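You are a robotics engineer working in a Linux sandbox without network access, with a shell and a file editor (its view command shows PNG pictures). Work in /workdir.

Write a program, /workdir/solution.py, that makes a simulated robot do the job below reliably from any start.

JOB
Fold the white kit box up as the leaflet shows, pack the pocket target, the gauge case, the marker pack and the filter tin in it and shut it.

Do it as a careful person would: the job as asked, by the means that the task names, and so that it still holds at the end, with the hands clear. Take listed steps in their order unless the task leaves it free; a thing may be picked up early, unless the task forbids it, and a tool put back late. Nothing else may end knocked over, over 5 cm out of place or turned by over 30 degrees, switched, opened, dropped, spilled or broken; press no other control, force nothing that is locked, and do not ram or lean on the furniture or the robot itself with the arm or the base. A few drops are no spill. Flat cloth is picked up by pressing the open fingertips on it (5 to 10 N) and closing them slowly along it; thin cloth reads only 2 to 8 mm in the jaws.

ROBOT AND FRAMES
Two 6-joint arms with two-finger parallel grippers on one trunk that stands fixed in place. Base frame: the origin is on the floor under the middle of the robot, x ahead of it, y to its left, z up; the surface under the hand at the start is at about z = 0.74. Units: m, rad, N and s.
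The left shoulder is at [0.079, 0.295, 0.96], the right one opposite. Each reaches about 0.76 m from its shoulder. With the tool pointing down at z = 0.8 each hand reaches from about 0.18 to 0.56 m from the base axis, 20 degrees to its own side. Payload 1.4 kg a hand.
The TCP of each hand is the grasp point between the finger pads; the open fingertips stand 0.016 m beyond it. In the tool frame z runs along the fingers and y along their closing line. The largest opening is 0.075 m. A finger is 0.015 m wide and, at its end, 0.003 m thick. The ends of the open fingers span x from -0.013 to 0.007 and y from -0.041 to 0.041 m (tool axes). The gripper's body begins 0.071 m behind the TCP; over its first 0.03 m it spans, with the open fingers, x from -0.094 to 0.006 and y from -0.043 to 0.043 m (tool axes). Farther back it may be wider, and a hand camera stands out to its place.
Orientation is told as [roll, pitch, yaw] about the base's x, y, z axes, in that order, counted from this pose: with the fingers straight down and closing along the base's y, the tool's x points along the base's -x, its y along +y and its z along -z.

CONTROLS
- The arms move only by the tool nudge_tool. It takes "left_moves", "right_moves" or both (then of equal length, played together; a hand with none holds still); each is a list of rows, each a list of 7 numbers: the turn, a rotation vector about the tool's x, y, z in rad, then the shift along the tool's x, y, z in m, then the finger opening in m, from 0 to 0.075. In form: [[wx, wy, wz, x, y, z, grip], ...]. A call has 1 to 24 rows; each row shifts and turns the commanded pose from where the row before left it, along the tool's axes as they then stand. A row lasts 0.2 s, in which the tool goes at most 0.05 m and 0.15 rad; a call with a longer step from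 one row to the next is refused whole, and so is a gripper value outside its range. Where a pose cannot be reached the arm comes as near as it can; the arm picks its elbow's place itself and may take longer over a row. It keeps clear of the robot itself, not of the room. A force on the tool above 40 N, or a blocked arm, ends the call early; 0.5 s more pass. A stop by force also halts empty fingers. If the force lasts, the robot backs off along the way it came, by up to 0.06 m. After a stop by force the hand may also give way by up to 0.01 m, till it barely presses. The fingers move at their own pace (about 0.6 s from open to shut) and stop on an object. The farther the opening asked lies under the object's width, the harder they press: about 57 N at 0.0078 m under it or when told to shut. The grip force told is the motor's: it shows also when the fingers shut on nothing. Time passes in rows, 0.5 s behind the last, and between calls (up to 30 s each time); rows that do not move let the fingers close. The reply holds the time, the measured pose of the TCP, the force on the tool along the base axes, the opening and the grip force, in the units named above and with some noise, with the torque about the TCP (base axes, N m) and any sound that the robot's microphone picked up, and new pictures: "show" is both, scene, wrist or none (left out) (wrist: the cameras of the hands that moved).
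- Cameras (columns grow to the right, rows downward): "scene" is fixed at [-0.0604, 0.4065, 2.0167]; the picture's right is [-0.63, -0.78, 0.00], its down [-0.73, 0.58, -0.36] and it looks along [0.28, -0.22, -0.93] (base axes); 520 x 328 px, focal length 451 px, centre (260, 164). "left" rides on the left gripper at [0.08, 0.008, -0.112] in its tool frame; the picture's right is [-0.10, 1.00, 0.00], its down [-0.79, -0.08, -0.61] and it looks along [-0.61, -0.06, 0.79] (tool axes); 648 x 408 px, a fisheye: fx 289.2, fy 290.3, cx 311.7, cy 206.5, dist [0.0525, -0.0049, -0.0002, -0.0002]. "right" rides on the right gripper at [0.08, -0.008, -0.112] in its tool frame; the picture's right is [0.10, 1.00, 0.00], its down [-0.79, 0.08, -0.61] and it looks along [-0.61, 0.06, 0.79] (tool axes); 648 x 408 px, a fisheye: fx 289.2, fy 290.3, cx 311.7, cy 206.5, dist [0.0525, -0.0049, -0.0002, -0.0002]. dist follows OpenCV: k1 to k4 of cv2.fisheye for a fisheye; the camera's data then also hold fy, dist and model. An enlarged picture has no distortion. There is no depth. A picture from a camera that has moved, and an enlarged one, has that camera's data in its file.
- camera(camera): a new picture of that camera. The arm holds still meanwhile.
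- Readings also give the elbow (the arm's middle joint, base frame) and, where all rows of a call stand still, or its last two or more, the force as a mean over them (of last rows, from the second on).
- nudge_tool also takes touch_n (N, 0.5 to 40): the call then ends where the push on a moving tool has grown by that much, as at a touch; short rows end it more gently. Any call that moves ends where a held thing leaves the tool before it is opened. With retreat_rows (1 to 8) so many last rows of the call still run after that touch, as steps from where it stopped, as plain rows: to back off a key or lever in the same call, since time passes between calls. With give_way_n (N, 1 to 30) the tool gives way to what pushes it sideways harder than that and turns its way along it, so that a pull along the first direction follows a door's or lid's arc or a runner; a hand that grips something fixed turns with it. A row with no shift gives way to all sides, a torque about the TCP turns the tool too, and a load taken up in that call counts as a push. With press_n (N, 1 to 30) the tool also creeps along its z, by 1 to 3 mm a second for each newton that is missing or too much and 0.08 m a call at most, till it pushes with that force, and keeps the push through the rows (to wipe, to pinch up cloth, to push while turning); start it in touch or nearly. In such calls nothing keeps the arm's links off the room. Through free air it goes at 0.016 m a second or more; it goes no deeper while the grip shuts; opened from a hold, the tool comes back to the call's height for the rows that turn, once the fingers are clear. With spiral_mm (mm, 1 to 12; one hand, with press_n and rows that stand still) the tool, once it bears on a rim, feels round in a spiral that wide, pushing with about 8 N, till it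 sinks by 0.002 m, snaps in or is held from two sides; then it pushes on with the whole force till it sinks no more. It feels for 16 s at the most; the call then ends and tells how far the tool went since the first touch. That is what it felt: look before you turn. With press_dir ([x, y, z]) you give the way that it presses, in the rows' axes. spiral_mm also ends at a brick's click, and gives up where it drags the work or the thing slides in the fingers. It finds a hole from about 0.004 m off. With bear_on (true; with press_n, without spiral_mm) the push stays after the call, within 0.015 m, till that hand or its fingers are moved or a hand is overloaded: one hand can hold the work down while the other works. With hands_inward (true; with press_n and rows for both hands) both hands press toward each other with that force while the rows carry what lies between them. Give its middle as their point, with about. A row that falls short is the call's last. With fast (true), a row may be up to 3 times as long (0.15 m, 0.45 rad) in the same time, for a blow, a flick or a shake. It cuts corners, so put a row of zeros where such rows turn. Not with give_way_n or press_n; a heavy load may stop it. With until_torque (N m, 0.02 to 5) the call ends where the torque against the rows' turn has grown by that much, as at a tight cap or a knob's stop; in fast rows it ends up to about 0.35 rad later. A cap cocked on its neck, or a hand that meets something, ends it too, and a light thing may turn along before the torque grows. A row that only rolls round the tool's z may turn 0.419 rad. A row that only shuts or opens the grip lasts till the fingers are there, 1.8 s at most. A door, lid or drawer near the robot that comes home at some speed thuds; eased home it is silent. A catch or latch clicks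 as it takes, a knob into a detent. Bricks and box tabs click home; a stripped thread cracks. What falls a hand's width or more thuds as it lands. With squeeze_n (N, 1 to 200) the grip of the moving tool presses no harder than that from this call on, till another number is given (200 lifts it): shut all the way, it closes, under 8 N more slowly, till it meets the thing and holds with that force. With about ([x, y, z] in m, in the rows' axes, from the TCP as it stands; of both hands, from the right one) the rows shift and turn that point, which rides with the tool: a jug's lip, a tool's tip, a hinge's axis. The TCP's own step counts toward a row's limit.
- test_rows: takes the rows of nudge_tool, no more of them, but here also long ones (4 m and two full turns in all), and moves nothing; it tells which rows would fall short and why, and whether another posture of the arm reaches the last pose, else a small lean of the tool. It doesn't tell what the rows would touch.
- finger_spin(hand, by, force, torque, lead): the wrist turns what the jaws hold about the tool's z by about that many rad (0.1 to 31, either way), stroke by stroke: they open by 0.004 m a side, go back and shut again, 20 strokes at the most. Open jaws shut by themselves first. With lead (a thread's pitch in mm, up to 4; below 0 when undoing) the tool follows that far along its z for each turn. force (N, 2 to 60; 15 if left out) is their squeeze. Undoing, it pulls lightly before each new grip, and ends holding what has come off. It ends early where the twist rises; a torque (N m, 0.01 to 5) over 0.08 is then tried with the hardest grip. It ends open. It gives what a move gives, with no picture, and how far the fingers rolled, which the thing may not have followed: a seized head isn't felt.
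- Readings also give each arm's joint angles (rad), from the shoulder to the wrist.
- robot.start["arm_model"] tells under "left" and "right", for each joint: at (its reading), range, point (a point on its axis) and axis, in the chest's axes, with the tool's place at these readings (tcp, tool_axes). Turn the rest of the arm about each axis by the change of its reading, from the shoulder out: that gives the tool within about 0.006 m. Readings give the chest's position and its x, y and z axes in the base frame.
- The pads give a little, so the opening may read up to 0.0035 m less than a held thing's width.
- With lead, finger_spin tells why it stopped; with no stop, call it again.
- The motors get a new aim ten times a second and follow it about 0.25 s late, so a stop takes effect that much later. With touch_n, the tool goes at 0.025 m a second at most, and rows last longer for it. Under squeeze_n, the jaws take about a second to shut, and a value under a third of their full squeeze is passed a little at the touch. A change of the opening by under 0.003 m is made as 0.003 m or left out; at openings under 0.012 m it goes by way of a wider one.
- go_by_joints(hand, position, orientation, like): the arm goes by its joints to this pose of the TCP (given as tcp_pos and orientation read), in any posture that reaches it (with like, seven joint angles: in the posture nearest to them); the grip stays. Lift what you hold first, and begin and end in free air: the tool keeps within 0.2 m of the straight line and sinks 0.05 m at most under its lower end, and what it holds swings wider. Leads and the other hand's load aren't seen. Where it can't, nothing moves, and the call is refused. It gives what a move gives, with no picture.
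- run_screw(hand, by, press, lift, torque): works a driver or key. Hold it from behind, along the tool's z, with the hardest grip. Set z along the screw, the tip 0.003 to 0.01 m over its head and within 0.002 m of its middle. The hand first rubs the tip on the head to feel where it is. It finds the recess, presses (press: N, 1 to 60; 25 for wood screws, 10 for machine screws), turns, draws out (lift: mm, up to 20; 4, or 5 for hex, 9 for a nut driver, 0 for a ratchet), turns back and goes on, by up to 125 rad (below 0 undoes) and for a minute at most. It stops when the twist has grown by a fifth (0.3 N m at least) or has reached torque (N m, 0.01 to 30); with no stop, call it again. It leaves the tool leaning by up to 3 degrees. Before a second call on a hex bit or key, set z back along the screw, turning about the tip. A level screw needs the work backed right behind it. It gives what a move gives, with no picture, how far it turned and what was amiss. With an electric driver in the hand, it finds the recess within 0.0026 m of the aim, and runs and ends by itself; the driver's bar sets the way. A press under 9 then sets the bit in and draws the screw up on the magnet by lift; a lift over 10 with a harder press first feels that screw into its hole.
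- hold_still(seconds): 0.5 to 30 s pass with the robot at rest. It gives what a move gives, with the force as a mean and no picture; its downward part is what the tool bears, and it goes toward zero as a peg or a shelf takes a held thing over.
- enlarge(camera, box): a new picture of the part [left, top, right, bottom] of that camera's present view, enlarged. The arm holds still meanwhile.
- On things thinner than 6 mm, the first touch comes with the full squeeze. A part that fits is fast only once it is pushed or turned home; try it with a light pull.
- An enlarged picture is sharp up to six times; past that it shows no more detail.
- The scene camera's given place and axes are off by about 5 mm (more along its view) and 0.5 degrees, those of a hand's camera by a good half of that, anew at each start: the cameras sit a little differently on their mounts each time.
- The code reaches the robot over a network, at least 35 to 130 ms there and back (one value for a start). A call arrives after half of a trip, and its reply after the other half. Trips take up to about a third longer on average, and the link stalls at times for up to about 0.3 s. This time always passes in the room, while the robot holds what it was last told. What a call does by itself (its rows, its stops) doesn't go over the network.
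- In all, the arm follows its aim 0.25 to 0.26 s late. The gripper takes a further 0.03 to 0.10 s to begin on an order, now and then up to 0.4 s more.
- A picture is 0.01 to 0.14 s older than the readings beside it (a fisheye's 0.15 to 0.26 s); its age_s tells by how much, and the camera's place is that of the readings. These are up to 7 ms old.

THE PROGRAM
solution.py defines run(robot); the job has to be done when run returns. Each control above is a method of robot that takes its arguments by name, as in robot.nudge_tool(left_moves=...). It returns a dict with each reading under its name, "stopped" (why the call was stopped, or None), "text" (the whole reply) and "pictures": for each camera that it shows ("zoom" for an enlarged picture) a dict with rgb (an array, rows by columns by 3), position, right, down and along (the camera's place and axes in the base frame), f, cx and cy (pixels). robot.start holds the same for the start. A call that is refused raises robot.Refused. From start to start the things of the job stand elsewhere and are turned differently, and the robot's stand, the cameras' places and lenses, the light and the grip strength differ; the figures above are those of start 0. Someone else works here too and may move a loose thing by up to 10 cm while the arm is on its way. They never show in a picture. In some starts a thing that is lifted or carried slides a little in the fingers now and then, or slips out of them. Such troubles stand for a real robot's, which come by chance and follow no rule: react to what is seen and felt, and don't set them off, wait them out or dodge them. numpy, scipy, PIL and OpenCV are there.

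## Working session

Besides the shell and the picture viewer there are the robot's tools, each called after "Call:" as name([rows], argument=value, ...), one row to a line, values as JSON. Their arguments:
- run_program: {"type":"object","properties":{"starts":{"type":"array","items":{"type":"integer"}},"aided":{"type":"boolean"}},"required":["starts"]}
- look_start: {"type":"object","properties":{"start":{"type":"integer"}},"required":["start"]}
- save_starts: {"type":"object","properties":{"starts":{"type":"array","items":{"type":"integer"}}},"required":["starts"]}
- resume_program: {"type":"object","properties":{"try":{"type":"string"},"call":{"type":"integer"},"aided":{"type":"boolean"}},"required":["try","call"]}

Start 0 reads:
time_s: 0.0
left_tcp_pos: [0.3302, 0.2162, 0.9761]
left_orientation: [-0.005, -0.005, 0.0]
left_contact_force: [-0.6, -0.2, 0.1]
left_torque: [-0.04, 0.02, 0.03]
left_opening: 0.075
left_grasp_force: 0.1
left_joint angles: [0.258, 0.197, 0.0, 1.621, 1.316, 1.567, 0.258]
left_elbow: [0.129, 0.282, 1.2188]
right_tcp_pos: [0.3206, -0.0914, 0.9533]
right_orientation: [0.014, -0.003, 0.005]
right_contact_force: [-0.6, -0.1, 0.1]
right_torque: [0.0, -0.01, 0.02]
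right_opening: 0.075
right_grasp_force: 0.0
right_joint angles: [0.595, 0.367, 0.0, 1.494, 1.269, 1.56, 0.592]
right_elbow: [0.1549, -0.236, 1.2059]
chest position: [-0.0001, -0.0002, 0.96]
chest axes: [[1.0, 0.0, 0.0], [0.0, 1.0, 0.0], [0.0, 0.0, 1.0]]
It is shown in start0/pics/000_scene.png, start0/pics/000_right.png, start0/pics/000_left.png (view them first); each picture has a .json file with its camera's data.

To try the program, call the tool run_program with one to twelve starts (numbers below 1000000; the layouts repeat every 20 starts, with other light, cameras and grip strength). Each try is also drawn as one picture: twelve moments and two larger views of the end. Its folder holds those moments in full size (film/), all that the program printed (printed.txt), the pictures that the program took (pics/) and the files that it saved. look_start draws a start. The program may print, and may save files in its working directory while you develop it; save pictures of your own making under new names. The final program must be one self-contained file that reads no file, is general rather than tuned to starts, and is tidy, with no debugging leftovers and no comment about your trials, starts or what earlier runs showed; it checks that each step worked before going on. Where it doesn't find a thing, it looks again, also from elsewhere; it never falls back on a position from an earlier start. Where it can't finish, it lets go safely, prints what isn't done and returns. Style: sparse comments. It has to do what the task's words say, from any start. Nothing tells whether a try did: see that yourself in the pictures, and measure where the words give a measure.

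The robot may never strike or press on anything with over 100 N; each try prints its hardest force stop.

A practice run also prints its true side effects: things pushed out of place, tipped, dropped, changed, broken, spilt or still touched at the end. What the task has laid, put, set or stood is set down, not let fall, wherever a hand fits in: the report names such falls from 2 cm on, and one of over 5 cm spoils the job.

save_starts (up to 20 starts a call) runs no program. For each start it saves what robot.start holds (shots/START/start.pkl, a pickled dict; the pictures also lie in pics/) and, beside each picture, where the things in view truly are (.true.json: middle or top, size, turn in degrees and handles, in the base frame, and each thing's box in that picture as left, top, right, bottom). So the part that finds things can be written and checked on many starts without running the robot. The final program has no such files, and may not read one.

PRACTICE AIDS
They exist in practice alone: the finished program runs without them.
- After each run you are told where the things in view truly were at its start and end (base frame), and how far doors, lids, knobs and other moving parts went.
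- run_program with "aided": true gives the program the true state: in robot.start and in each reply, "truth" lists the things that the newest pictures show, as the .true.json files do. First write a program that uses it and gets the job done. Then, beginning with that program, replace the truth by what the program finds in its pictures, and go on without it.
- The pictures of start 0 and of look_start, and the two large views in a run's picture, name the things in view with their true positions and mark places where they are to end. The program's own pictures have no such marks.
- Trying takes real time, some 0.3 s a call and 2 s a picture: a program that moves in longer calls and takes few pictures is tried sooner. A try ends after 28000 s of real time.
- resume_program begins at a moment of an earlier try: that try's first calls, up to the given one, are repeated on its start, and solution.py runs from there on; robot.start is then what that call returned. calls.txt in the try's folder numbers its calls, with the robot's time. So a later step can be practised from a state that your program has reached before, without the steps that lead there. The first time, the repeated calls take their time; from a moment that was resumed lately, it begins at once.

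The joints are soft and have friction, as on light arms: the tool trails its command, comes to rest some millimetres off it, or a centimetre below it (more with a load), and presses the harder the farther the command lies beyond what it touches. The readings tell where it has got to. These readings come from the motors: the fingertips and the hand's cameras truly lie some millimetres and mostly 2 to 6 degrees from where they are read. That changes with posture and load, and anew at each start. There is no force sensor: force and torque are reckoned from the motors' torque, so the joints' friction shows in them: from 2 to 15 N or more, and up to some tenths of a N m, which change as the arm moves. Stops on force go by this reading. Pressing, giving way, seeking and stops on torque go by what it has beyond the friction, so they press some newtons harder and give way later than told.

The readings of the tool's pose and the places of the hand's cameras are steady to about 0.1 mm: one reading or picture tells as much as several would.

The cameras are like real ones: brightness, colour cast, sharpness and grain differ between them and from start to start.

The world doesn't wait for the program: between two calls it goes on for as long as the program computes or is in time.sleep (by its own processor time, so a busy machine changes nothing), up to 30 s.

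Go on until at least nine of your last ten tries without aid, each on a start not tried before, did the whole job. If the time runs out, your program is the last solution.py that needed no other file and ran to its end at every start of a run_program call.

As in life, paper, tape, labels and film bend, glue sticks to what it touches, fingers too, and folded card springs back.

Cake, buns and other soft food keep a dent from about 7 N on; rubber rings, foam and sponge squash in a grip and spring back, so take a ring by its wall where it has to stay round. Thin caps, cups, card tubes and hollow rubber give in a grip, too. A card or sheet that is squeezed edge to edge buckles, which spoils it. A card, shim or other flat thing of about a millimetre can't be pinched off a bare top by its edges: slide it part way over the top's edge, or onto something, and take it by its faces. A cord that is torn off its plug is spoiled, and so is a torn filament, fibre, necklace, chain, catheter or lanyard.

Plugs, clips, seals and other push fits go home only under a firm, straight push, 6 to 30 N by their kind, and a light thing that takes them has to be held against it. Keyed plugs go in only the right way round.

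```bash
cd /workdir && ls -laR . | head -50 && cat start0/pics/*.json
```

```text
.:
total 16
drwxr-xr-x  4 agent agent 4096 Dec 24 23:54 .
drwxr-xr-x 22 root  root  4096 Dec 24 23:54 ..
drwxr-xr-x  2 agent agent 4096 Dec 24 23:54 pics
drwxr-xr-x  3 agent agent 4096 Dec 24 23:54 start0

./pics:
total 8
drwxr-xr-x 2 agent agent 4096 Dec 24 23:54 .
drwxr-xr-x 4 agent agent 4096 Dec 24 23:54 ..

./start0:
total 12
drwxr-xr-x 3 agent agent 4096 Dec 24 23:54 .
drwxr-xr-x 4 agent agent 4096 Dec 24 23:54 ..
drwxr-xr-x 2 agent agent 4096 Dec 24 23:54 pics

./start0/pics:
total 1068
drwxr-xr-x 2 agent agent   4096 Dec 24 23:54 .
drwxr-xr-x 3 agent agent   4096 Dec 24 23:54 ..
-rw-r--r-- 1 agent agent    277 Jan  1  1970 000_left.json
-rw-r--r-- 1 agent agent 355780 Jan  1  1970 000_left.png
-rw-r--r-- 1 agent agent    277 Jan  1  1970 000_right.json
-rw-r--r-- 1 agent agent 426293 Jan  1  1970 000_right.png
-rw-r--r-- 1 agent agent    198 Jan  1  1970 000_scene.json
-rw-r--r-- 1 agent agent 284248 Jan  1  1970 000_scene.png
{"position": [0.2497, 0.2251, 1.0871], "right": [0.0996, 0.9951, -0.0049], "down": [0.784, -0.0755, 0.6161], "along": [0.6128, -0.0652, -0.7876], "f": 289.2, "cx": 311.7, "cy": 206.5, "fy": 290.3, "dist": [0.0525, -0.0049, -0.0002, -0.0002], "model": "fisheye", "age_s": 0.219}{"position": [0.2407, -0.1007, 1.0643], "right": [-0.1008, 0.9948, 0.0145], "down": [0.7852, 0.0705, 0.6153], "along": [0.6111, 0.0735, -0.7881], "f": 289.2, "cx": 311.7, "cy": 206.5, "fy": 290.3, "dist": [0.0525, -0.0049, -0.0002, -0.0002], "model": "fisheye", "age_s": 0.234}{"position": [-0.0604, 0.4065, 2.0167], "right": [-0.6257, -0.78, 0.0], "down": [-0.7282, 0.5842, -0.3583], "along": [0.2795, -0.2242, -0.9336], "f": 450.6, "cx": 260.0, "cy": 164.0, "age_s": 0.076}
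```

View /workdir/start0/pics/000_scene.png

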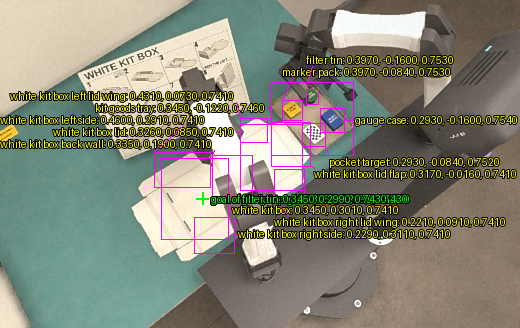

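View /workdir/start0/pics/000_right.png

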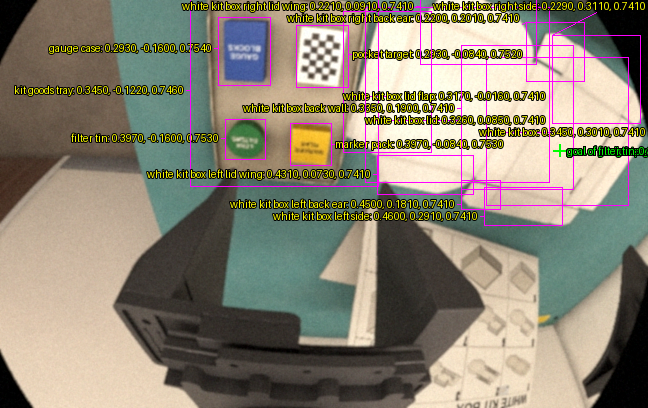

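View /workdir/start0/pics/000_left.png

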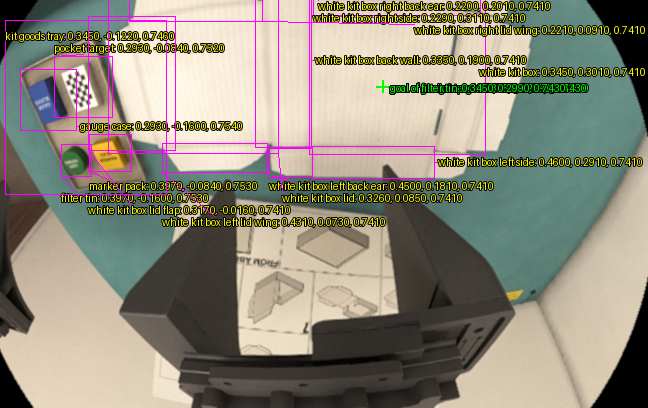

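Call:
save_starts(starts=[0,1,2,3,4,5,6,7,8,9,10,11,12,13,14,15,16,17,18,19])

```text
shots/0: start.pkl, pics/000_scene.true.json, pics/000_right.true.json, pics/000_left.true.json
shots/1: start.pkl, pics/000_scene.true.json, pics/000_right.true.json, pics/000_left.true.json
shots/2: start.pkl, pics/000_scene.true.json, pics/000_right.true.json, pics/000_left.true.json
shots/3: start.pkl, pics/000_scene.true.json, pics/000_right.true.json, pics/000_left.true.json
shots/4: start.pkl, pics/000_scene.true.json, pics/000_right.true.json, pics/000_left.true.json
shots/5: start.pkl, pics/000_scene.true.json, pics/000_right.true.json, pics/000_left.true.json
shots/6: start.pkl, pics/000_scene.true.json, pics/000_right.true.json, pics/000_left.true.json
shots/7: start.pkl, pics/000_scene.true.json, pics/000_right.true.json, pics/000_left.true.json
shots/8: start.pkl, pics/000_scene.true.json, pics/000_right.true.json, pics/000_left.true.json
shots/9: start.pkl, pics/000_scene.true.json, pics/000_right.true.json, pics/000_left.true.json
shots/10: start.pkl, pics/000_scene.true.json, pics/000_right.true.json, pics/000_left.true.json
shots/11: start.pkl, pics/000_scene.true.json, pics/000_right.true.json, pics/000_left.true.json
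shots/12: start.pkl, pics/000_scene.true.json, pics/000_right.true.json, pics/000_left.true.json
shots/13: start.pkl, pics/000_scene.true.json, pics/000_right.true.json, pics/000_left.true.json
shots/14: start.pkl, pics/000_scene.true.json, pics/000_right.true.json, pics/000_left.true.json
shots/15: start.pkl, pics/000_scene.true.json, pics/000_right.true.json, pics/000_left.true.json
shots/16: start.pkl, pics/000_scene.true.json, pics/000_right.true.json, pics/000_left.true.json
shots/17: start.pkl, pics/000_scene.true.json, pics/000_right.true.json, pics/000_left.true.json
shots/18: start.pkl, pics/000_scene.true.json, pics/000_right.true.json, pics/000_left.true.json
shots/19: start.pkl, pics/000_scene.true.json, pics/000_right.true.json, pics/000_left.true.json
```

Call:
look_start(start=1)

```text
time_s: 0.0
left_tcp_pos: [0.3663, 0.2645, 0.9525]
left_orientation: [0.005, -0.011, 0.0]
left_contact_force: [0.5, 0.2, -0.6]
left_torque: [0.03, 0.03, 0.0]
left_opening: 0.0749
left_grasp_force: 0.1
left_joint angles: [0.105, 0.3, 0.0, 1.587, 1.246, 1.578, 0.105]
left_elbow: [0.158, 0.29, 1.2118]
right_tcp_pos: [0.2879, -0.4277, 0.9933]
right_orientation: [-0.009, 0.002, -0.005]
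right_contact_force: [0.8, 0.2, -0.3]
right_torque: [0.01, -0.01, 0.01]
right_opening: 0.0749
right_grasp_force: 0.0
right_joint angles: [-0.436, 0.105, 0.0, 1.662, 1.372, 1.578, -0.429]
right_elbow: [0.103, -0.3202, 1.223]
chest position: [-0.0, 0.0001, 0.96]
chest axes: [[1.0, 0.0004, 0.0], [-0.0004, 1.0, 0.0], [0.0, 0.0, 1.0]]
pictures: runs/002_start1/pics/000_scene.png, runs/002_start1/pics/000_right.png, runs/002_start1/pics/000_left.png
```

```bash
cd /workdir && python3 -c "
import json
d=json.load(open('shots/0/pics/000_scene.true.json'))
print(json.dumps(d,indent=0)[:8000].replace('\n',' '))
import pickle
s=pickle.load(open('shots/0/start.pkl','rb'))
for k,v in s.items():
    if k!='pictures': print(k,':',v)
"; nproc; free -g; python3 -c "import cv2,scipy,numpy;print(cv2.__version__,scipy.__version__,numpy.__version__)"; pip list 2>/dev/null
```

```text
{ "time_s": 0.0, "things": [ { "name": "white kit box", "centre": [ 0.345, 0.301, 0.741 ], "size": [ 0.183, 0.173, 0.003 ], "yaw": 175.0, "tilt": 0, "foot_top_z": [ 0.74, 0.743 ], "box": [ 161, 158, 228, 239 ] }, { "name": "pocket target", "centre": [ 0.293, -0.084, 0.752 ], "size": [ 0.044, 0.058, 0.016 ], "yaw": -90.0, "tilt": 0, "foot_top_z": [ 0.744, 0.76 ], "box": [ 302, 123, 325, 146 ] }, { "name": "white kit box inside", "top": [ 0.345, 0.299, 0.743 ], "size": [ 0.156, 0.136 ], "yaw": 175.0 }, { "name": "gauge case", "centre": [ 0.293, -0.16, 0.754 ], "size": [ 0.042, 0.062, 0.02 ], "yaw": -90.0, "tilt": 0, "foot_top_z": [ 0.744, 0.764 ], "box": [ 320, 108, 344, 132 ] }, { "name": "marker pack", "centre": [ 0.397, -0.084, 0.753 ], "size": [ 0.044, 0.044, 0.018 ], "yaw": -90.0, "tilt": 0, "foot_top_z": [ 0.744, 0.762 ], "box": [ 282, 100, 302, 120 ] }, { "name": "filter tin", "centre": [ 0.397, -0.16, 0.753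 ], "size": [ 0.045, 0.045, 0.019 ], "yaw": -90.0, "tilt": 0, "foot_top_z": [ 0.744, 0.763 ], "box": [ 306, 89, 318, 104 ] }, { "name": "kit goods tray", "centre": [ 0.345, -0.122, 0.746 ], "size": [ 0.16, 0.22, 0.012 ], "yaw": -90.0, "tilt": 0, "foot_top_z": [ 0.74, 0.752 ], "box": [ 271, 82, 353, 155 ] }, { "name": "white kit box lid flap", "centre": [ 0.317, -0.016, 0.741 ], "handles": [ [ 0.316, -0.028, 0.741 ] ], "moves": "turns", "axis": [ -1.0, 0.09, 0.0 ], "pivot": [ 0.319, 0.004, 0.741 ], "now": 0.0, "shut_open": [ 90.0, 0.0 ], "box": [ 271, 122, 310, 166 ] }, { "name": "white kit box back wall", "centre": [ 0.335, 0.19, 0.741 ], "moves": "turns", "axis": [ -1.0, 0.09, 0.0 ], "pivot": [ 0.337, 0.214, 0.741 ], "now": -0.0, "shut_open": [ 90.0, 0.0 ], "box": [ 212, 155, 252, 196 ] }, { "name": "white kit box right back ear", "centre": [ 0.22, 0.201, 0.741 ], "handles": [ [ 0.223, 0.18, 0.741 ] ], "moves": "turns", "axis": [ -1.0, 0.09, 0.0 ], "pivot": [ 0.222, 0.228, 0.741 ], "now": 0.0, "shut_open": [ 90.0, 0.0 ] }, { "name": "white kit box left back ear", "centre": [ 0.45, 0.181, 0.741 ], "handles": [ [ 0.439, 0.161, 0.741 ] ], "moves": "turns", "axis": [ -1.0, 0.09, 0.0 ], "pivot": [ 0.453, 0.208, 0.741 ], "now": 0.0, "shut_open": [ 90.0, 0.0 ] }, { "name": "white kit box lid", "centre": [ 0.326, 0.085, 0.741 ], "moves": "turns", "axis": [ -1.0, 0.09, 0.0 ], "pivot": [ 0.333, 0.166, 0.741 ], "now": 0.0, "shut_open": [ 90.0, 0.0 ], "box": [ 240, 124, 302, 190 ] }, { "name": "white kit box right side", "centre": [ 0.229, 0.311, 0.741 ], "moves": "turns", "axis": [ 0.09, 1.0, 0.0 ], "pivot": [ 0.254, 0.308, 0.741 ], "now": 0.0, "shut_open": [ 90.0, 0.0 ], "box": [ 194, 217, 234, 253 ] }, { "name": "white kit box left side", "centre": [ 0.46, 0.291, 0.741 ], "moves":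 "turns", "axis": [ -0.09, -1.0, 0.0 ], "pivot": [ 0.436, 0.293, 0.741 ], "now": 0.0, "shut_open": [ 90.0, 0.0 ], "box": [ 154, 152, 210, 187 ] }, { "name": "white kit box right lid wing", "centre": [ 0.221, 0.091, 0.741 ], "handles": [ [ 0.206, 0.081, 0.741 ] ], "moves": "turns", "axis": [ 0.09, 1.0, 0.0 ], "pivot": [ 0.239, 0.092, 0.741 ], "now": 0.0, "shut_open": [ 90.0, 0.0 ], "box": [ 274, 169, 304, 199 ] }, { "name": "white kit box left lid wing", "centre": [ 0.431, 0.073, 0.741 ], "handles": [ [ 0.443, 0.061, 0.741 ] ], "moves": "turns", "axis": [ -0.09, -1.0, 0.0 ], "pivot": [ 0.413, 0.078, 0.741 ], "now": 0.0, "shut_open": [ 90.0, 0.0 ], "box": [ 240, 118, 267, 142 ] } ] }
stopped : None
text : time_s: 0.0
left_tcp_pos: [0.3302, 0.2162, 0.9761]
left_orientation: [-0.005, -0.005, 0.0]
left_contact_force: [-0.6, -0.2, 0.1]
left_torque: [-0.04, 0.02, 0.03]
left_opening: 0.075
left_grasp_force: 0.1
left_joint angles: [0.258, 0.197, 0.0, 1.621, 1.316, 1.567, 0.258]
left_elbow: [0.129, 0.282, 1.2188]
right_tcp_pos: [0.3206, -0.0914, 0.9533]
right_orientation: [0.014, -0.003, 0.005]
right_contact_force: [-0.6, -0.1, 0.1]
right_torque: [0.0, -0.01, 0.02]
right_opening: 0.075
right_grasp_force: 0.0
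right_joint angles: [0.595, 0.367, 0.0, 1.494, 1.269, 1.56, 0.592]
right_elbow: [0.1549, -0.236, 1.2059]
chest position: [-0.0001, -0.0002, 0.96]
chest axes: [[1.0, 0.0, 0.0], [0.0, 1.0, 0.0], [0.0, 0.0, 1.0]]
time_s : 0.0
left_tcp_pos : [0.3302, 0.2162, 0.9761]
left_orientation : [-0.005, -0.005, 0.0]
left_contact_force : [-0.6, -0.2, 0.1]
left_torque : [-0.04, 0.02, 0.03]
left_opening : 0.075
left_grasp_force : 0.1
left_joint angles : [0.258, 0.197, 0.0, 1.621, 1.316, 1.567, 0.258]
left_elbow : [0.129, 0.282, 1.2188]
right_tcp_pos : [0.3206, -0.0914, 0.9533]
right_orientation : [0.014, -0.003, 0.005]
right_contact_force : [-0.6, -0.1, 0.1]
right_torque : [0.0, -0.01, 0.02]
right_opening : 0.075
right_grasp_force : 0.0
right_joint angles : [0.595, 0.367, 0.0, 1.494, 1.269, 1.56, 0.592]
right_elbow : [0.1549, -0.236, 1.2059]
chest position : [-0.0001, -0.0002, 0.96]
chest axes : [[1.0, 0.0, 0.0], [0.0, 1.0, 0.0], [0.0, 0.0, 1.0]]
arm_model : {'left': {'at': [0.25831, 0.19705, 0.0, 1.62228, 1.31615, 1.56678, 0.25779], 'range': [[-2.58309, 3.01942], [-1.53589, 2.05949], [0.0, 0.0], [0.03491, 3.05433], [-1.53589, 1.53589], [0.03491, 3.10669], [-2.05949, 2.05949]], 'point': [[0.06, 0.3, -0.0409], [0.0793, 0.2949, 0.0], [0.0793, 0.2949, 0.0], [0.1293, 0.2817, 0.2589], [0.3732, 0.2172, 0.2568], [0.4118, 0.207, 0.183], [0.3738, 0.2169, 0.1475]], 'axis': [[0.0, 0.0, -1.0], [0.2554, 0.9668, 0.0], [0.0, 0.0, 0.0], [0.2554, 0.9668, 0.0], [0.2554, 0.9668, 0.0], [0.9668, -0.2554, 0.0062], [-0.005, 0.0055, 1.0]], 'slides': [False, False, False, False, False, False, False], 'tcp': [0.3304, 0.2163, 0.0163], 'tool_axes': [[-1.0, 0.0006, -0.005], [0.0006, 1.0, -0.0055], [0.005, -0.0055, -1.0]]}, 'right': {'at': [0.59568, 0.36739, 0.0, 1.494, 1.26955, 1.56032, 0.59114], 'range': [[-2.58309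, 3.01942], [-1.53589, 2.05949], [0.0, 0.0], [0.03491, 3.05433], [-1.53589, 1.53589], [0.03491, 3.10669], [-2.05949, 2.05949]], 'point': [[0.06, -0.3, -0.0409], [0.0765, -0.2888, 0.0], [0.0765, -0.2888, 0.0], [0.155, -0.2356, 0.2464], [0.3636, -0.0942, 0.2337], [0.3969, -0.0716, 0.1601], [0.3643, -0.0933, 0.1244]], 'axis': [[0.0, 0.0, 1.0], [-0.5611, 0.8277, 0.0], [0.0, 0.0, 0.0], [-0.5611, 0.8277, 0.0], [-0.5611, 0.8277, 0.0], [-0.8277, -0.5611, -0.0107], [0.0029, 0.0147, -0.9999]], 'slides': [False, False, False, False, False, False, False], 'tcp': [0.3207, -0.0915, -0.0067], 'tool_axes': [[-1.0, -0.0046, -0.003], [-0.0046, 0.9999, 0.0147], [0.0029, 0.0147, -0.9999]]}}
2
               total        used        free      shared  buff/cache   available
Mem:               3           0           3           0           0           3
Swap:              0           0           0
4.12.0 1.16.1 2.3.5
```

```bash
cd /workdir && python3 -c "
from PIL import Image
W,H=520,328
for k in range(2):
  im=Image.new('RGB',(W*3,H*4))
  for i in range(10):
    im.paste(Image.open(f'shots/{i+10*k}/pics/000_scene.png'),((i%3)*W,(i//3)*H))
  im.save(f'pics/all{k}.png')
"
```

```text
(no output)
```

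View /workdir/pics/all0.png

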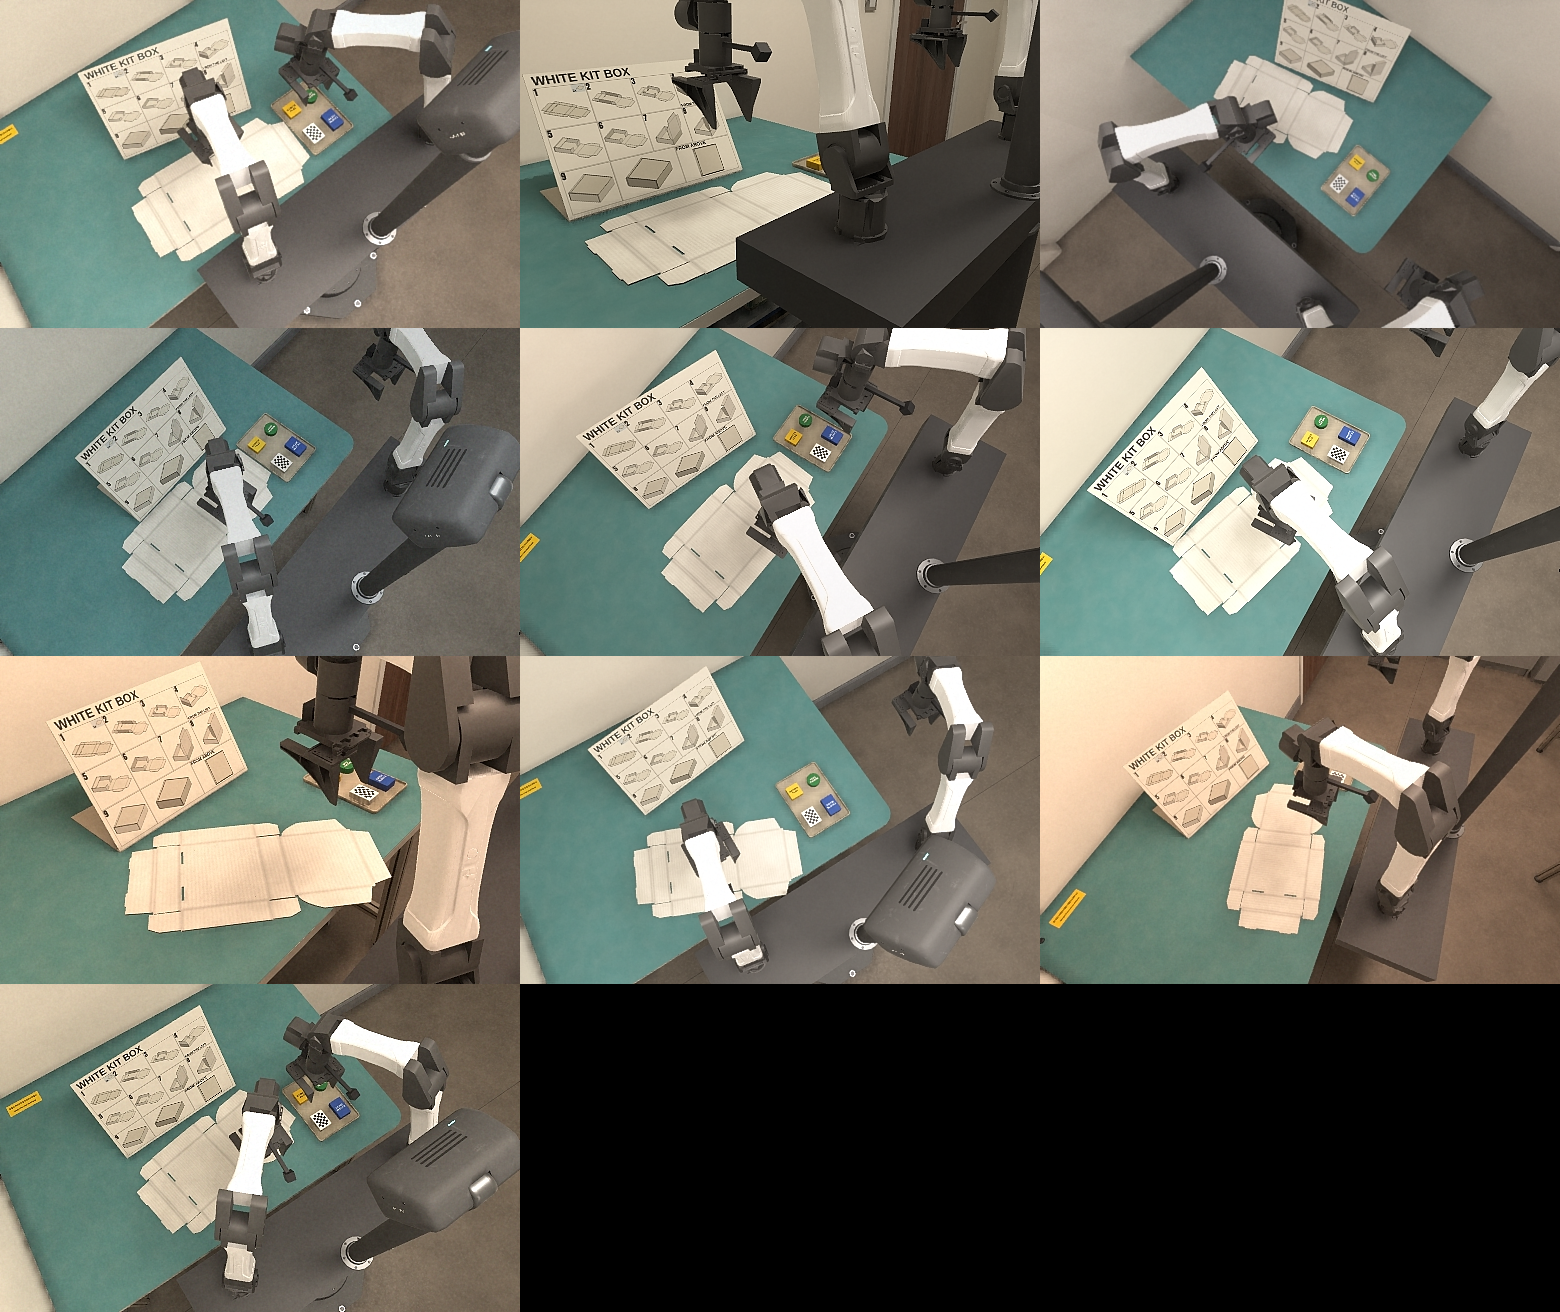

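View /workdir/pics/all1.png

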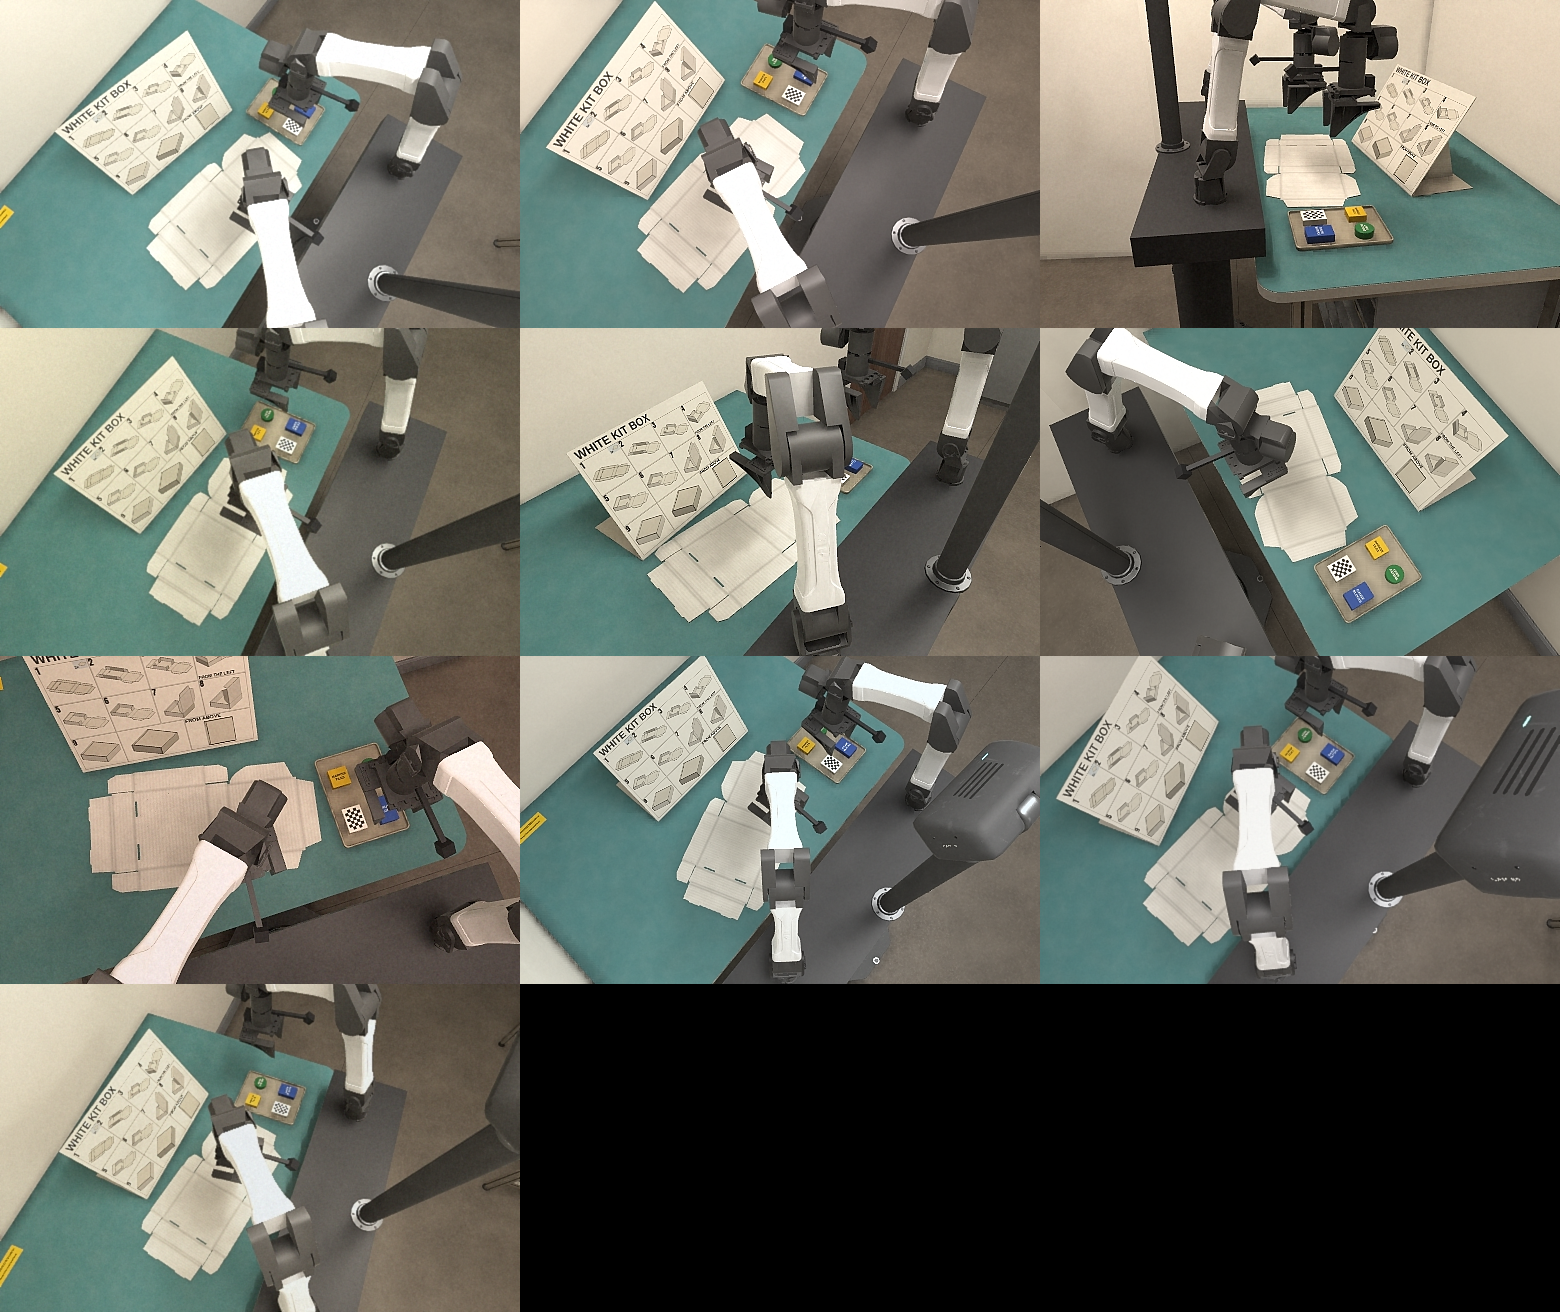

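```bash
cd /workdir && cat > solution.py <<'E'
from PIL import Image
def run(robot):
    boxes={'a':[40,0,250,200],'r1':[50,50,130,130],'r2':[100,35,180,105],'r3':[150,10,230,90],'r4':[65,100,145,190],'r5':[120,75,200,165],'r6':[160,50,245,140],
      'b1':[115,150,300,290],'b2':[240,150,400,270]}
    for k,b in boxes.items():
        r=robot.enlarge(camera='scene',box=b)
        Image.fromarray(r['pictures']['zoom']['rgb']).save(f'z_{k}.png')
        print(k,{kk:vv for kk,vv in r['pictures']['zoom'].items() if kk!='rgb'}, r['pictures']['zoom']['rgb'].shape)
    print(r['text'])
E
python3 - <<'E'
import json,glob
for i in range(20):
    th={}
    for c in ['scene','left','right']:
        for t in json.load(open(f'/workdir/shots/{i}/pics/000_{c}.true.json'))['things']: th[t['name']]=t
    b=th['white kit box']
    print(i,b['centre'],b['size'],b['yaw'],[ (n[:5],th[n]['centre'][:2],th[n]['yaw']) for n in ['kit goods tray','pocket target','gauge case','marker pack','filter tin'] if n in th])
    if i==0: names=set()
    names|=set(th)
print(names)
E
```

```text
0 [0.345, 0.301, 0.741] [0.183, 0.173, 0.003] 175.0 [('kit g', [0.345, -0.122], -90.0), ('pocke', [0.293, -0.084], -90.0), ('gauge', [0.293, -0.16], -90.0), ('marke', [0.397, -0.084], -90.0), ('filte', [0.397, -0.16], -90.0)]
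1 [0.402, 0.318, 0.741] [0.183, 0.173, 0.003] 177.0 [('pocke', [0.343, -0.084], -90.0), ('gauge', [0.343, -0.16], -90.0), ('marke', [0.447, -0.084], -90.0), ('filte', [0.447, -0.16], -90.0)]
2 [0.518, 0.29, 0.741] [0.183, 0.173, 0.003] -166.0 [('kit g', [0.495, -0.172], -90.0), ('pocke', [0.443, -0.134], -90.0), ('gauge', [0.443, -0.21], -90.0), ('marke', [0.547, -0.134], -90.0), ('filte', [0.547, -0.21], -90.0)]
3 [0.465, 0.198, 0.741] [0.183, 0.173, 0.003] -179.0 [('pocke', [0.392, -0.186], -89.0), ('gauge', [0.393, -0.262], -89.0), ('marke', [0.496, -0.185], -89.0), ('filte', [0.497, -0.261], -89.0)]
4 [0.483, 0.223, 0.741] [0.183, 0.173, 0.003] 173.0 [('kit g', [0.445, -0.222], -90.0), ('pocke', [0.393, -0.184], -90.0), ('gauge', [0.393, -0.26], -90.0), ('marke', [0.497, -0.184], -90.0), ('filte', [0.497, -0.26], -90.0)]
5 [0.513, 0.272, 0.741] [0.183, 0.173, 0.003] 165.0 [('pocke', [0.393, -0.134], -90.0), ('gauge', [0.393, -0.21], -90.0), ('marke', [0.497, -0.134], -90.0), ('filte', [0.497, -0.21], -90.0)]
6 [0.522, 0.227, 0.741] [0.183, 0.173, 0.003] 141.0 [('pocke', [0.443, -0.184], -90.0), ('gauge', [0.443, -0.26], -90.0), ('marke', [0.547, -0.184], -90.0), ('filte', [0.547, -0.26], -90.0)]
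7 [0.4, 0.323, 0.741] [0.183, 0.173, 0.003] 157.0 [('pocke', [0.343, -0.084], -90.0), ('gauge', [0.343, -0.16], -90.0), ('marke', [0.447, -0.084], -90.0), ('filte', [0.447, -0.16], -90.0)]
8 [0.4, 0.28, 0.741] [0.183, 0.173, 0.003] -165.0 [('pocke', [0.343, -0.134], -90.0), ('gauge', [0.343, -0.21], -90.0), ('marke', [0.447, -0.134], -90.0), ('filte', [0.447, -0.21], -90.0)]
9 [0.413, 0.218, 0.741] [0.183, 0.173, 0.003] -171.0 [('kit g', [0.395, -0.222], -90.0), ('pocke', [0.343, -0.184], -90.0), ('gauge', [0.343, -0.26], -90.0), ('marke', [0.447, -0.184], -90.0), ('filte', [0.447, -0.26], -90.0)]
10 [0.439, 0.117, 0.741] [0.183, 0.173, 0.003] 170.0 [('kit g', [0.445, -0.322], -90.0), ('pocke', [0.393, -0.284], -90.0), ('gauge', [0.393, -0.36], -90.0), ('marke', [0.497, -0.284], -90.0), ('filte', [0.497, -0.36], -90.0)]
11 [0.432, 0.195, 0.741] [0.183, 0.173, 0.003] 169.0 [('kit g', [0.445, -0.272], -90.0), ('pocke', [0.393, -0.234], -90.0), ('gauge', [0.393, -0.31], -90.0), ('marke', [0.497, -0.234], -90.0), ('filte', [0.497, -0.31], -90.0)]
12 [0.35, 0.171, 0.741] [0.183, 0.173, 0.003] 173.0 [('kit g', [0.345, -0.272], -90.0), ('pocke', [0.293, -0.234], -90.0), ('gauge', [0.293, -0.31], -90.0), ('marke', [0.397, -0.234], -90.0), ('filte', [0.397, -0.31], -90.0)]
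13 [0.402, 0.173, 0.741] [0.183, 0.173, 0.003] 176.0 [('kit g', [0.395, -0.272], -90.0), ('pocke', [0.343, -0.234], -90.0), ('gauge', [0.343, -0.31], -90.0), ('marke', [0.447, -0.234], -90.0), ('filte', [0.447, -0.31], -90.0)]
14 [0.406, 0.166, 0.741] [0.183, 0.173, 0.003] 173.0 [('kit g', [0.395, -0.272], -90.0), ('pocke', [0.343, -0.234], -90.0), ('gauge', [0.343, -0.31], -90.0), ('marke', [0.447, -0.234], -90.0), ('filte', [0.447, -0.31], -90.0)]
15 [0.436, 0.157, 0.741] [0.183, 0.173, 0.003] 168.0 [('pocke', [0.393, -0.234], -90.0), ('gauge', [0.393, -0.31], -90.0), ('marke', [0.497, -0.234], -90.0), ('filte', [0.497, -0.31], -90.0)]
16 [0.455, 0.169, 0.741] [0.183, 0.173, 0.003] 169.0 [('kit g', [0.395, -0.272], -90.0), ('pocke', [0.343, -0.234], -90.0), ('gauge', [0.343, -0.31], -90.0), ('marke', [0.447, -0.234], -90.0), ('filte', [0.447, -0.31], -90.0)]
17 [0.394, 0.13, 0.741] [0.183, 0.173, 0.003] -162.0 [('kit g', [0.395, -0.322], -90.0), ('pocke', [0.343, -0.284], -90.0), ('gauge', [0.343, -0.36], -90.0), ('marke', [0.447, -0.284], -90.0), ('filte', [0.447, -0.36], -90.0)]
18 [0.349, 0.226, 0.741] [0.183, 0.173, 0.003] 177.0 [('kit g', [0.345, -0.222], -90.0), ('pocke', [0.293, -0.184], -90.0), ('gauge', [0.293, -0.26], -90.0), ('marke', [0.397, -0.184], -90.0), ('filte', [0.397, -0.26], -90.0)]
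19 [0.409, 0.13, 0.741] [0.183, 0.173, 0.003] 169.0 [('kit g', [0.345, -0.322], -90.0), ('pocke', [0.293, -0.284], -90.0), ('gauge', [0.293, -0.36], -90.0), ('marke', [0.397, -0.284], -90.0), ('filte', [0.397, -0.36], -90.0)]
{'kit goods tray', 'white kit box right back ear', 'white kit box left side', 'white kit box inside', 'white kit box lid', 'white kit box wall top', 'white kit box back wall', 'white kit box lid flap', 'white kit box front wall', 'white kit box left back ear', 'white kit box right front ear', 'gauge case', 'white kit box left lid wing', 'filter tin', 'white kit box right side', 'white kit box right lid wing', 'pocket target', 'white kit box', 'marker pack'}
```

Call:
run_program(starts=[6], aided=true)

```text
start 6: the program ran to its end; ended at 2 s after 9 calls; force stops 0; side effects: none; picture: runs/003_start6/film.png
truly, at the start (base frame, m): white kit box middle [0.522, 0.227, 0.741], turned 141.0 degrees; pocket target middle [0.443, -0.184, 0.752], turned -90.0 degrees; white kit box inside top [0.521, 0.225, 0.743], turned 141.0 degrees; gauge case middle [0.443, -0.26, 0.754], turned -90.0 degrees; marker pack middle [0.547, -0.184, 0.753], turned -90.0 degrees; filter tin middle [0.547, -0.26, 0.753], turned -90.0 degrees; white kit box right lid wing middle [0.301, 0.123, 0.741], turned to 0.0 degrees (shut 90.0, open 0.0); white kit box right back ear middle [0.363, 0.214, 0.741], turned to 0.0 degrees (shut 90.0, open 0.0); white kit box lid middle [0.385, 0.059, 0.741], turned to -0.0 degrees (shut 90.0, open 0.0); white kit box back wall middle [0.452, 0.141, 0.741], turned to -0.0 degrees (shut 90.0, open 0.0); white kit box lid flap middle [0.321, -0.019, 0.741], turned to 0.0 degrees (shut 90.0, open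 0.0); white kit box right side middle [0.432, 0.3, 0.741], turned to 0.0 degrees (shut 90.0, open 0.0); white kit box left lid wing middle [0.465, -0.01, 0.741], turned to 0.0 degrees (shut 90.0, open 0.0); white kit box left back ear middle [0.542, 0.068, 0.741], turned to 0.0 degrees (shut 90.0, open 0.0); white kit box left side middle [0.612, 0.154, 0.741], turned to 0.0 degrees (shut 90.0, open 0.0); white kit box right front ear middle [0.503, 0.387, 0.741], turned to -0.0 degrees (shut 90.0, open 0.0)
truly, at the end (base frame, m): white kit box middle [0.522, 0.227, 0.741], turned 141.0 degrees; pocket target middle [0.443, -0.184, 0.752], turned -90.0 degrees; white kit box inside top [0.521, 0.225, 0.743], turned 141.0 degrees; gauge case middle [0.443, -0.26, 0.754], turned -90.0 degrees; marker pack middle [0.547, -0.184, 0.753], turned -90.0 degrees; filter tin middle [0.547, -0.26, 0.753], turned -90.0 degrees; white kit box right lid wing middle [0.301, 0.123, 0.741], turned to 0.0 degrees (shut 90.0, open 0.0); white kit box right back ear middle [0.363, 0.214, 0.741], turned to 0.0 degrees (shut 90.0, open 0.0); white kit box lid middle [0.385, 0.059, 0.741], turned to -0.0 degrees (shut 90.0, open 0.0); white kit box back wall middle [0.452, 0.141, 0.741], turned to -0.0 degrees (shut 90.0, open 0.0); white kit box lid flap middle [0.321, -0.019, 0.741], turned to 0.0 degrees (shut 90.0, open 0.0); white kit box right side middle [0.432, 0.3, 0.741], turned to 0.0 degrees (shut 90.0, open 0.0); white kit box left lid wing middle [0.465, -0.01, 0.741], turned to 0.0 degrees (shut 90.0, open 0.0); white kit box left back ear middle [0.542, 0.068, 0.741], turned to 0.0 degrees (shut 90.0, open 0.0); white kit box left side middle [0.612, 0.154, 0.741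], turned to 0.0 degrees (shut 90.0, open 0.0); white kit box right front ear middle [0.503, 0.387, 0.741], turned to -0.0 degrees (shut 90.0, open 0.0)
truly, parts that move: white kit box right lid wing turns from 90 (shut) to 0 (open) degrees: 0 at the start, 0 to 0 on the way, 0 at the end; white kit box right back ear turns from 90 (shut) to 0 (open) degrees: 0 at the start, 0 to 0 on the way, 0 at the end; white kit box lid turns from 90 (shut) to 0 (open) degrees: -0 at the start, -0 to -0 on the way, -0 at the end; white kit box back wall turns from 90 (shut) to 0 (open) degrees: -0 at the start, -0 to -0 on the way, -0 at the end; white kit box lid flap turns from 90 (shut) to 0 (open) degrees: 0 at the start, 0 to 0 on the way, 0 at the end; white kit box right side turns from 90 (shut) to 0 (open) degrees: 0 at the start, 0 to 0 on the way, 0 at the end; white kit box left lid wing turns from 90 (shut) to 0 (open) degrees: 0 at the start, 0 to 0 on the way, 0 at the end; white kit box left back ear turns from 90 (shut) to 0 (open) degrees: 0 at the start, 0 to 0 on the way, 0 at the end
a {'position': array([0.0143, 0.6583, 1.4135]), 'right': array([-0.7446, -0.6676,  0.    ]), 'down': array([-0.4227,  0.4714, -0.774 ]), 'along': array([ 0.5167, -0.5763, -0.6332]), 'f': 739.0, 'cx': 426.4, 'cy': 269.0, 'age_s': 0.077} (328, 520, 3)
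r1 {'position': array([0.0143, 0.6583, 1.4135]), 'right': array([-0.7446, -0.6676,  0.    ]), 'down': array([-0.4227,  0.4714, -0.774 ]), 'along': array([ 0.5167, -0.5763, -0.6332]), 'f': 1847.4, 'cx': 957.0, 'cy': 467.4, 'age_s': 0.064} (328, 520, 3)
r2 {'position': array([0.0143, 0.6583, 1.4135]), 'right': array([-0.7446, -0.6676,  0.    ]), 'down': array([-0.4227,  0.4714, -0.774 ]), 'along': array([ 0.5167, -0.5763, -0.6332]), 'f': 2111.3, 'cx': 822.3, 'cy': 604.5, 'age_s': 0.085} (328, 520, 3)
r3 {'position': array([0.0143, 0.6583, 1.4135]), 'right': array([-0.7446, -0.6676,  0.    ]), 'down': array([-0.4227,  0.4714, -0.774 ]), 'along': array([ 0.5167, -0.5763, -0.6332]), 'f': 1847.4, 'cx': 547.0, 'cy': 631.4, 'age_s': 0.073} (328, 520, 3)
r4 {'position': array([0.0143, 0.6583, 1.4135]), 'right': array([-0.7446, -0.6676,  0.    ]), 'down': array([-0.4227,  0.4714, -0.774 ]), 'along': array([ 0.5167, -0.5763, -0.6332]), 'f': 1642.1, 'cx': 824.9, 'cy': 233.2, 'age_s': 0.08} (328, 520, 3)
r5 {'position': array([0.0143, 0.6583, 1.4135]), 'right': array([-0.7446, -0.6676,  0.    ]), 'down': array([-0.4227,  0.4714, -0.774 ]), 'along': array([ 0.5167, -0.5763, -0.6332]), 'f': 1642.1, 'cx': 624.4, 'cy': 324.4, 'age_s': 0.091} (328, 520, 3)
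r6 {'position': array([0.0143, 0.6583, 1.4135]), 'right': array([-0.7446, -0.6676,  0.    ]), 'down': array([-0.4227,  0.4714, -0.774 ]), 'along': array([ 0.5167, -0.5763, -0.6332]), 'f': 1642.1, 'cx': 469.6, 'cy': 415.5, 'age_s': 0.082} (328, 520, 3)
b1 {'position': array([0.0143, 0.6583, 1.4135]), 'right': array([-0.7446, -0.6676,  0.    ]), 'down': array([-0.4227,  0.4714, -0.774 ]), 'along': array([ 0.5167, -0.5763, -0.6332]), 'f': 1055.7, 'cx': 383.0, 'cy': 32.8, 'age_s': 0.07} (328, 520, 3)
b2 {'position': array([0.0143, 0.6583, 1.4135]), 'right': array([-0.7446, -0.6676,  0.    ]), 'down': array([-0.4227,  0.4714, -0.774 ]), 'along': array([ 0.5167, -0.5763, -0.6332]), 'f': 1231.6, 'cx': 96.0, 'cy': 38.3, 'age_s': 0.09} (328, 520, 3)
2.73 times; it has an f, cx and cy of its own
```

```bash
cd /workdir && ls runs/003_start6 runs/003_start6/* && python3 -c "
from PIL import Image
import glob
W,H=520,328
fs=['a','r1','r2','r3','r4','r5','r6','b1','b2']
im=Image.new('RGB',(W*3,H*3))
for i,f in enumerate(fs):
    im.paste(Image.open(glob.glob(f'runs/003_start6/**/z_{f}.png',recursive=True)[0]),((i%3)*W,(i//3)*H))
im.save('pics/leaf.png')
"
```

```text
runs/003_start6/calls.txt
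runs/003_start6/film.png
runs/003_start6/printed.txt
runs/003_start6/solution.py
runs/003_start6/z_a.png
runs/003_start6/z_b1.png
runs/003_start6/z_b2.png
runs/003_start6/z_r1.png
runs/003_start6/z_r2.png
runs/003_start6/z_r3.png
runs/003_start6/z_r4.png
runs/003_start6/z_r5.png
runs/003_start6/z_r6.png

runs/003_start6:
calls.txt
film
film.png
pics
printed.txt
solution.py
z_a.png
z_b1.png
z_b2.png
z_r1.png
z_r2.png
z_r3.png
z_r4.png
z_r5.png
z_r6.png

runs/003_start6/film:
00_0s.png
01_0s.png
02_0s.png
03_0s.png
04_0s.png
05_0s.png
06_2s.png
07_2s.png
08_2s.png
09_2s.png
10_2s.png
11_2s.png

runs/003_start6/pics:
000_left.json
000_left.png
000_right.json
000_right.png
000_scene.json
000_scene.png
001_zoom.json
001_zoom.png
002_zoom.json
002_zoom.png
003_zoom.json
003_zoom.png
004_zoom.json
004_zoom.png
005_zoom.json
005_zoom.png
006_zoom.json
006_zoom.png
007_zoom.json
007_zoom.png
008_zoom.json
008_zoom.png
009_zoom.json
009_zoom.png
```

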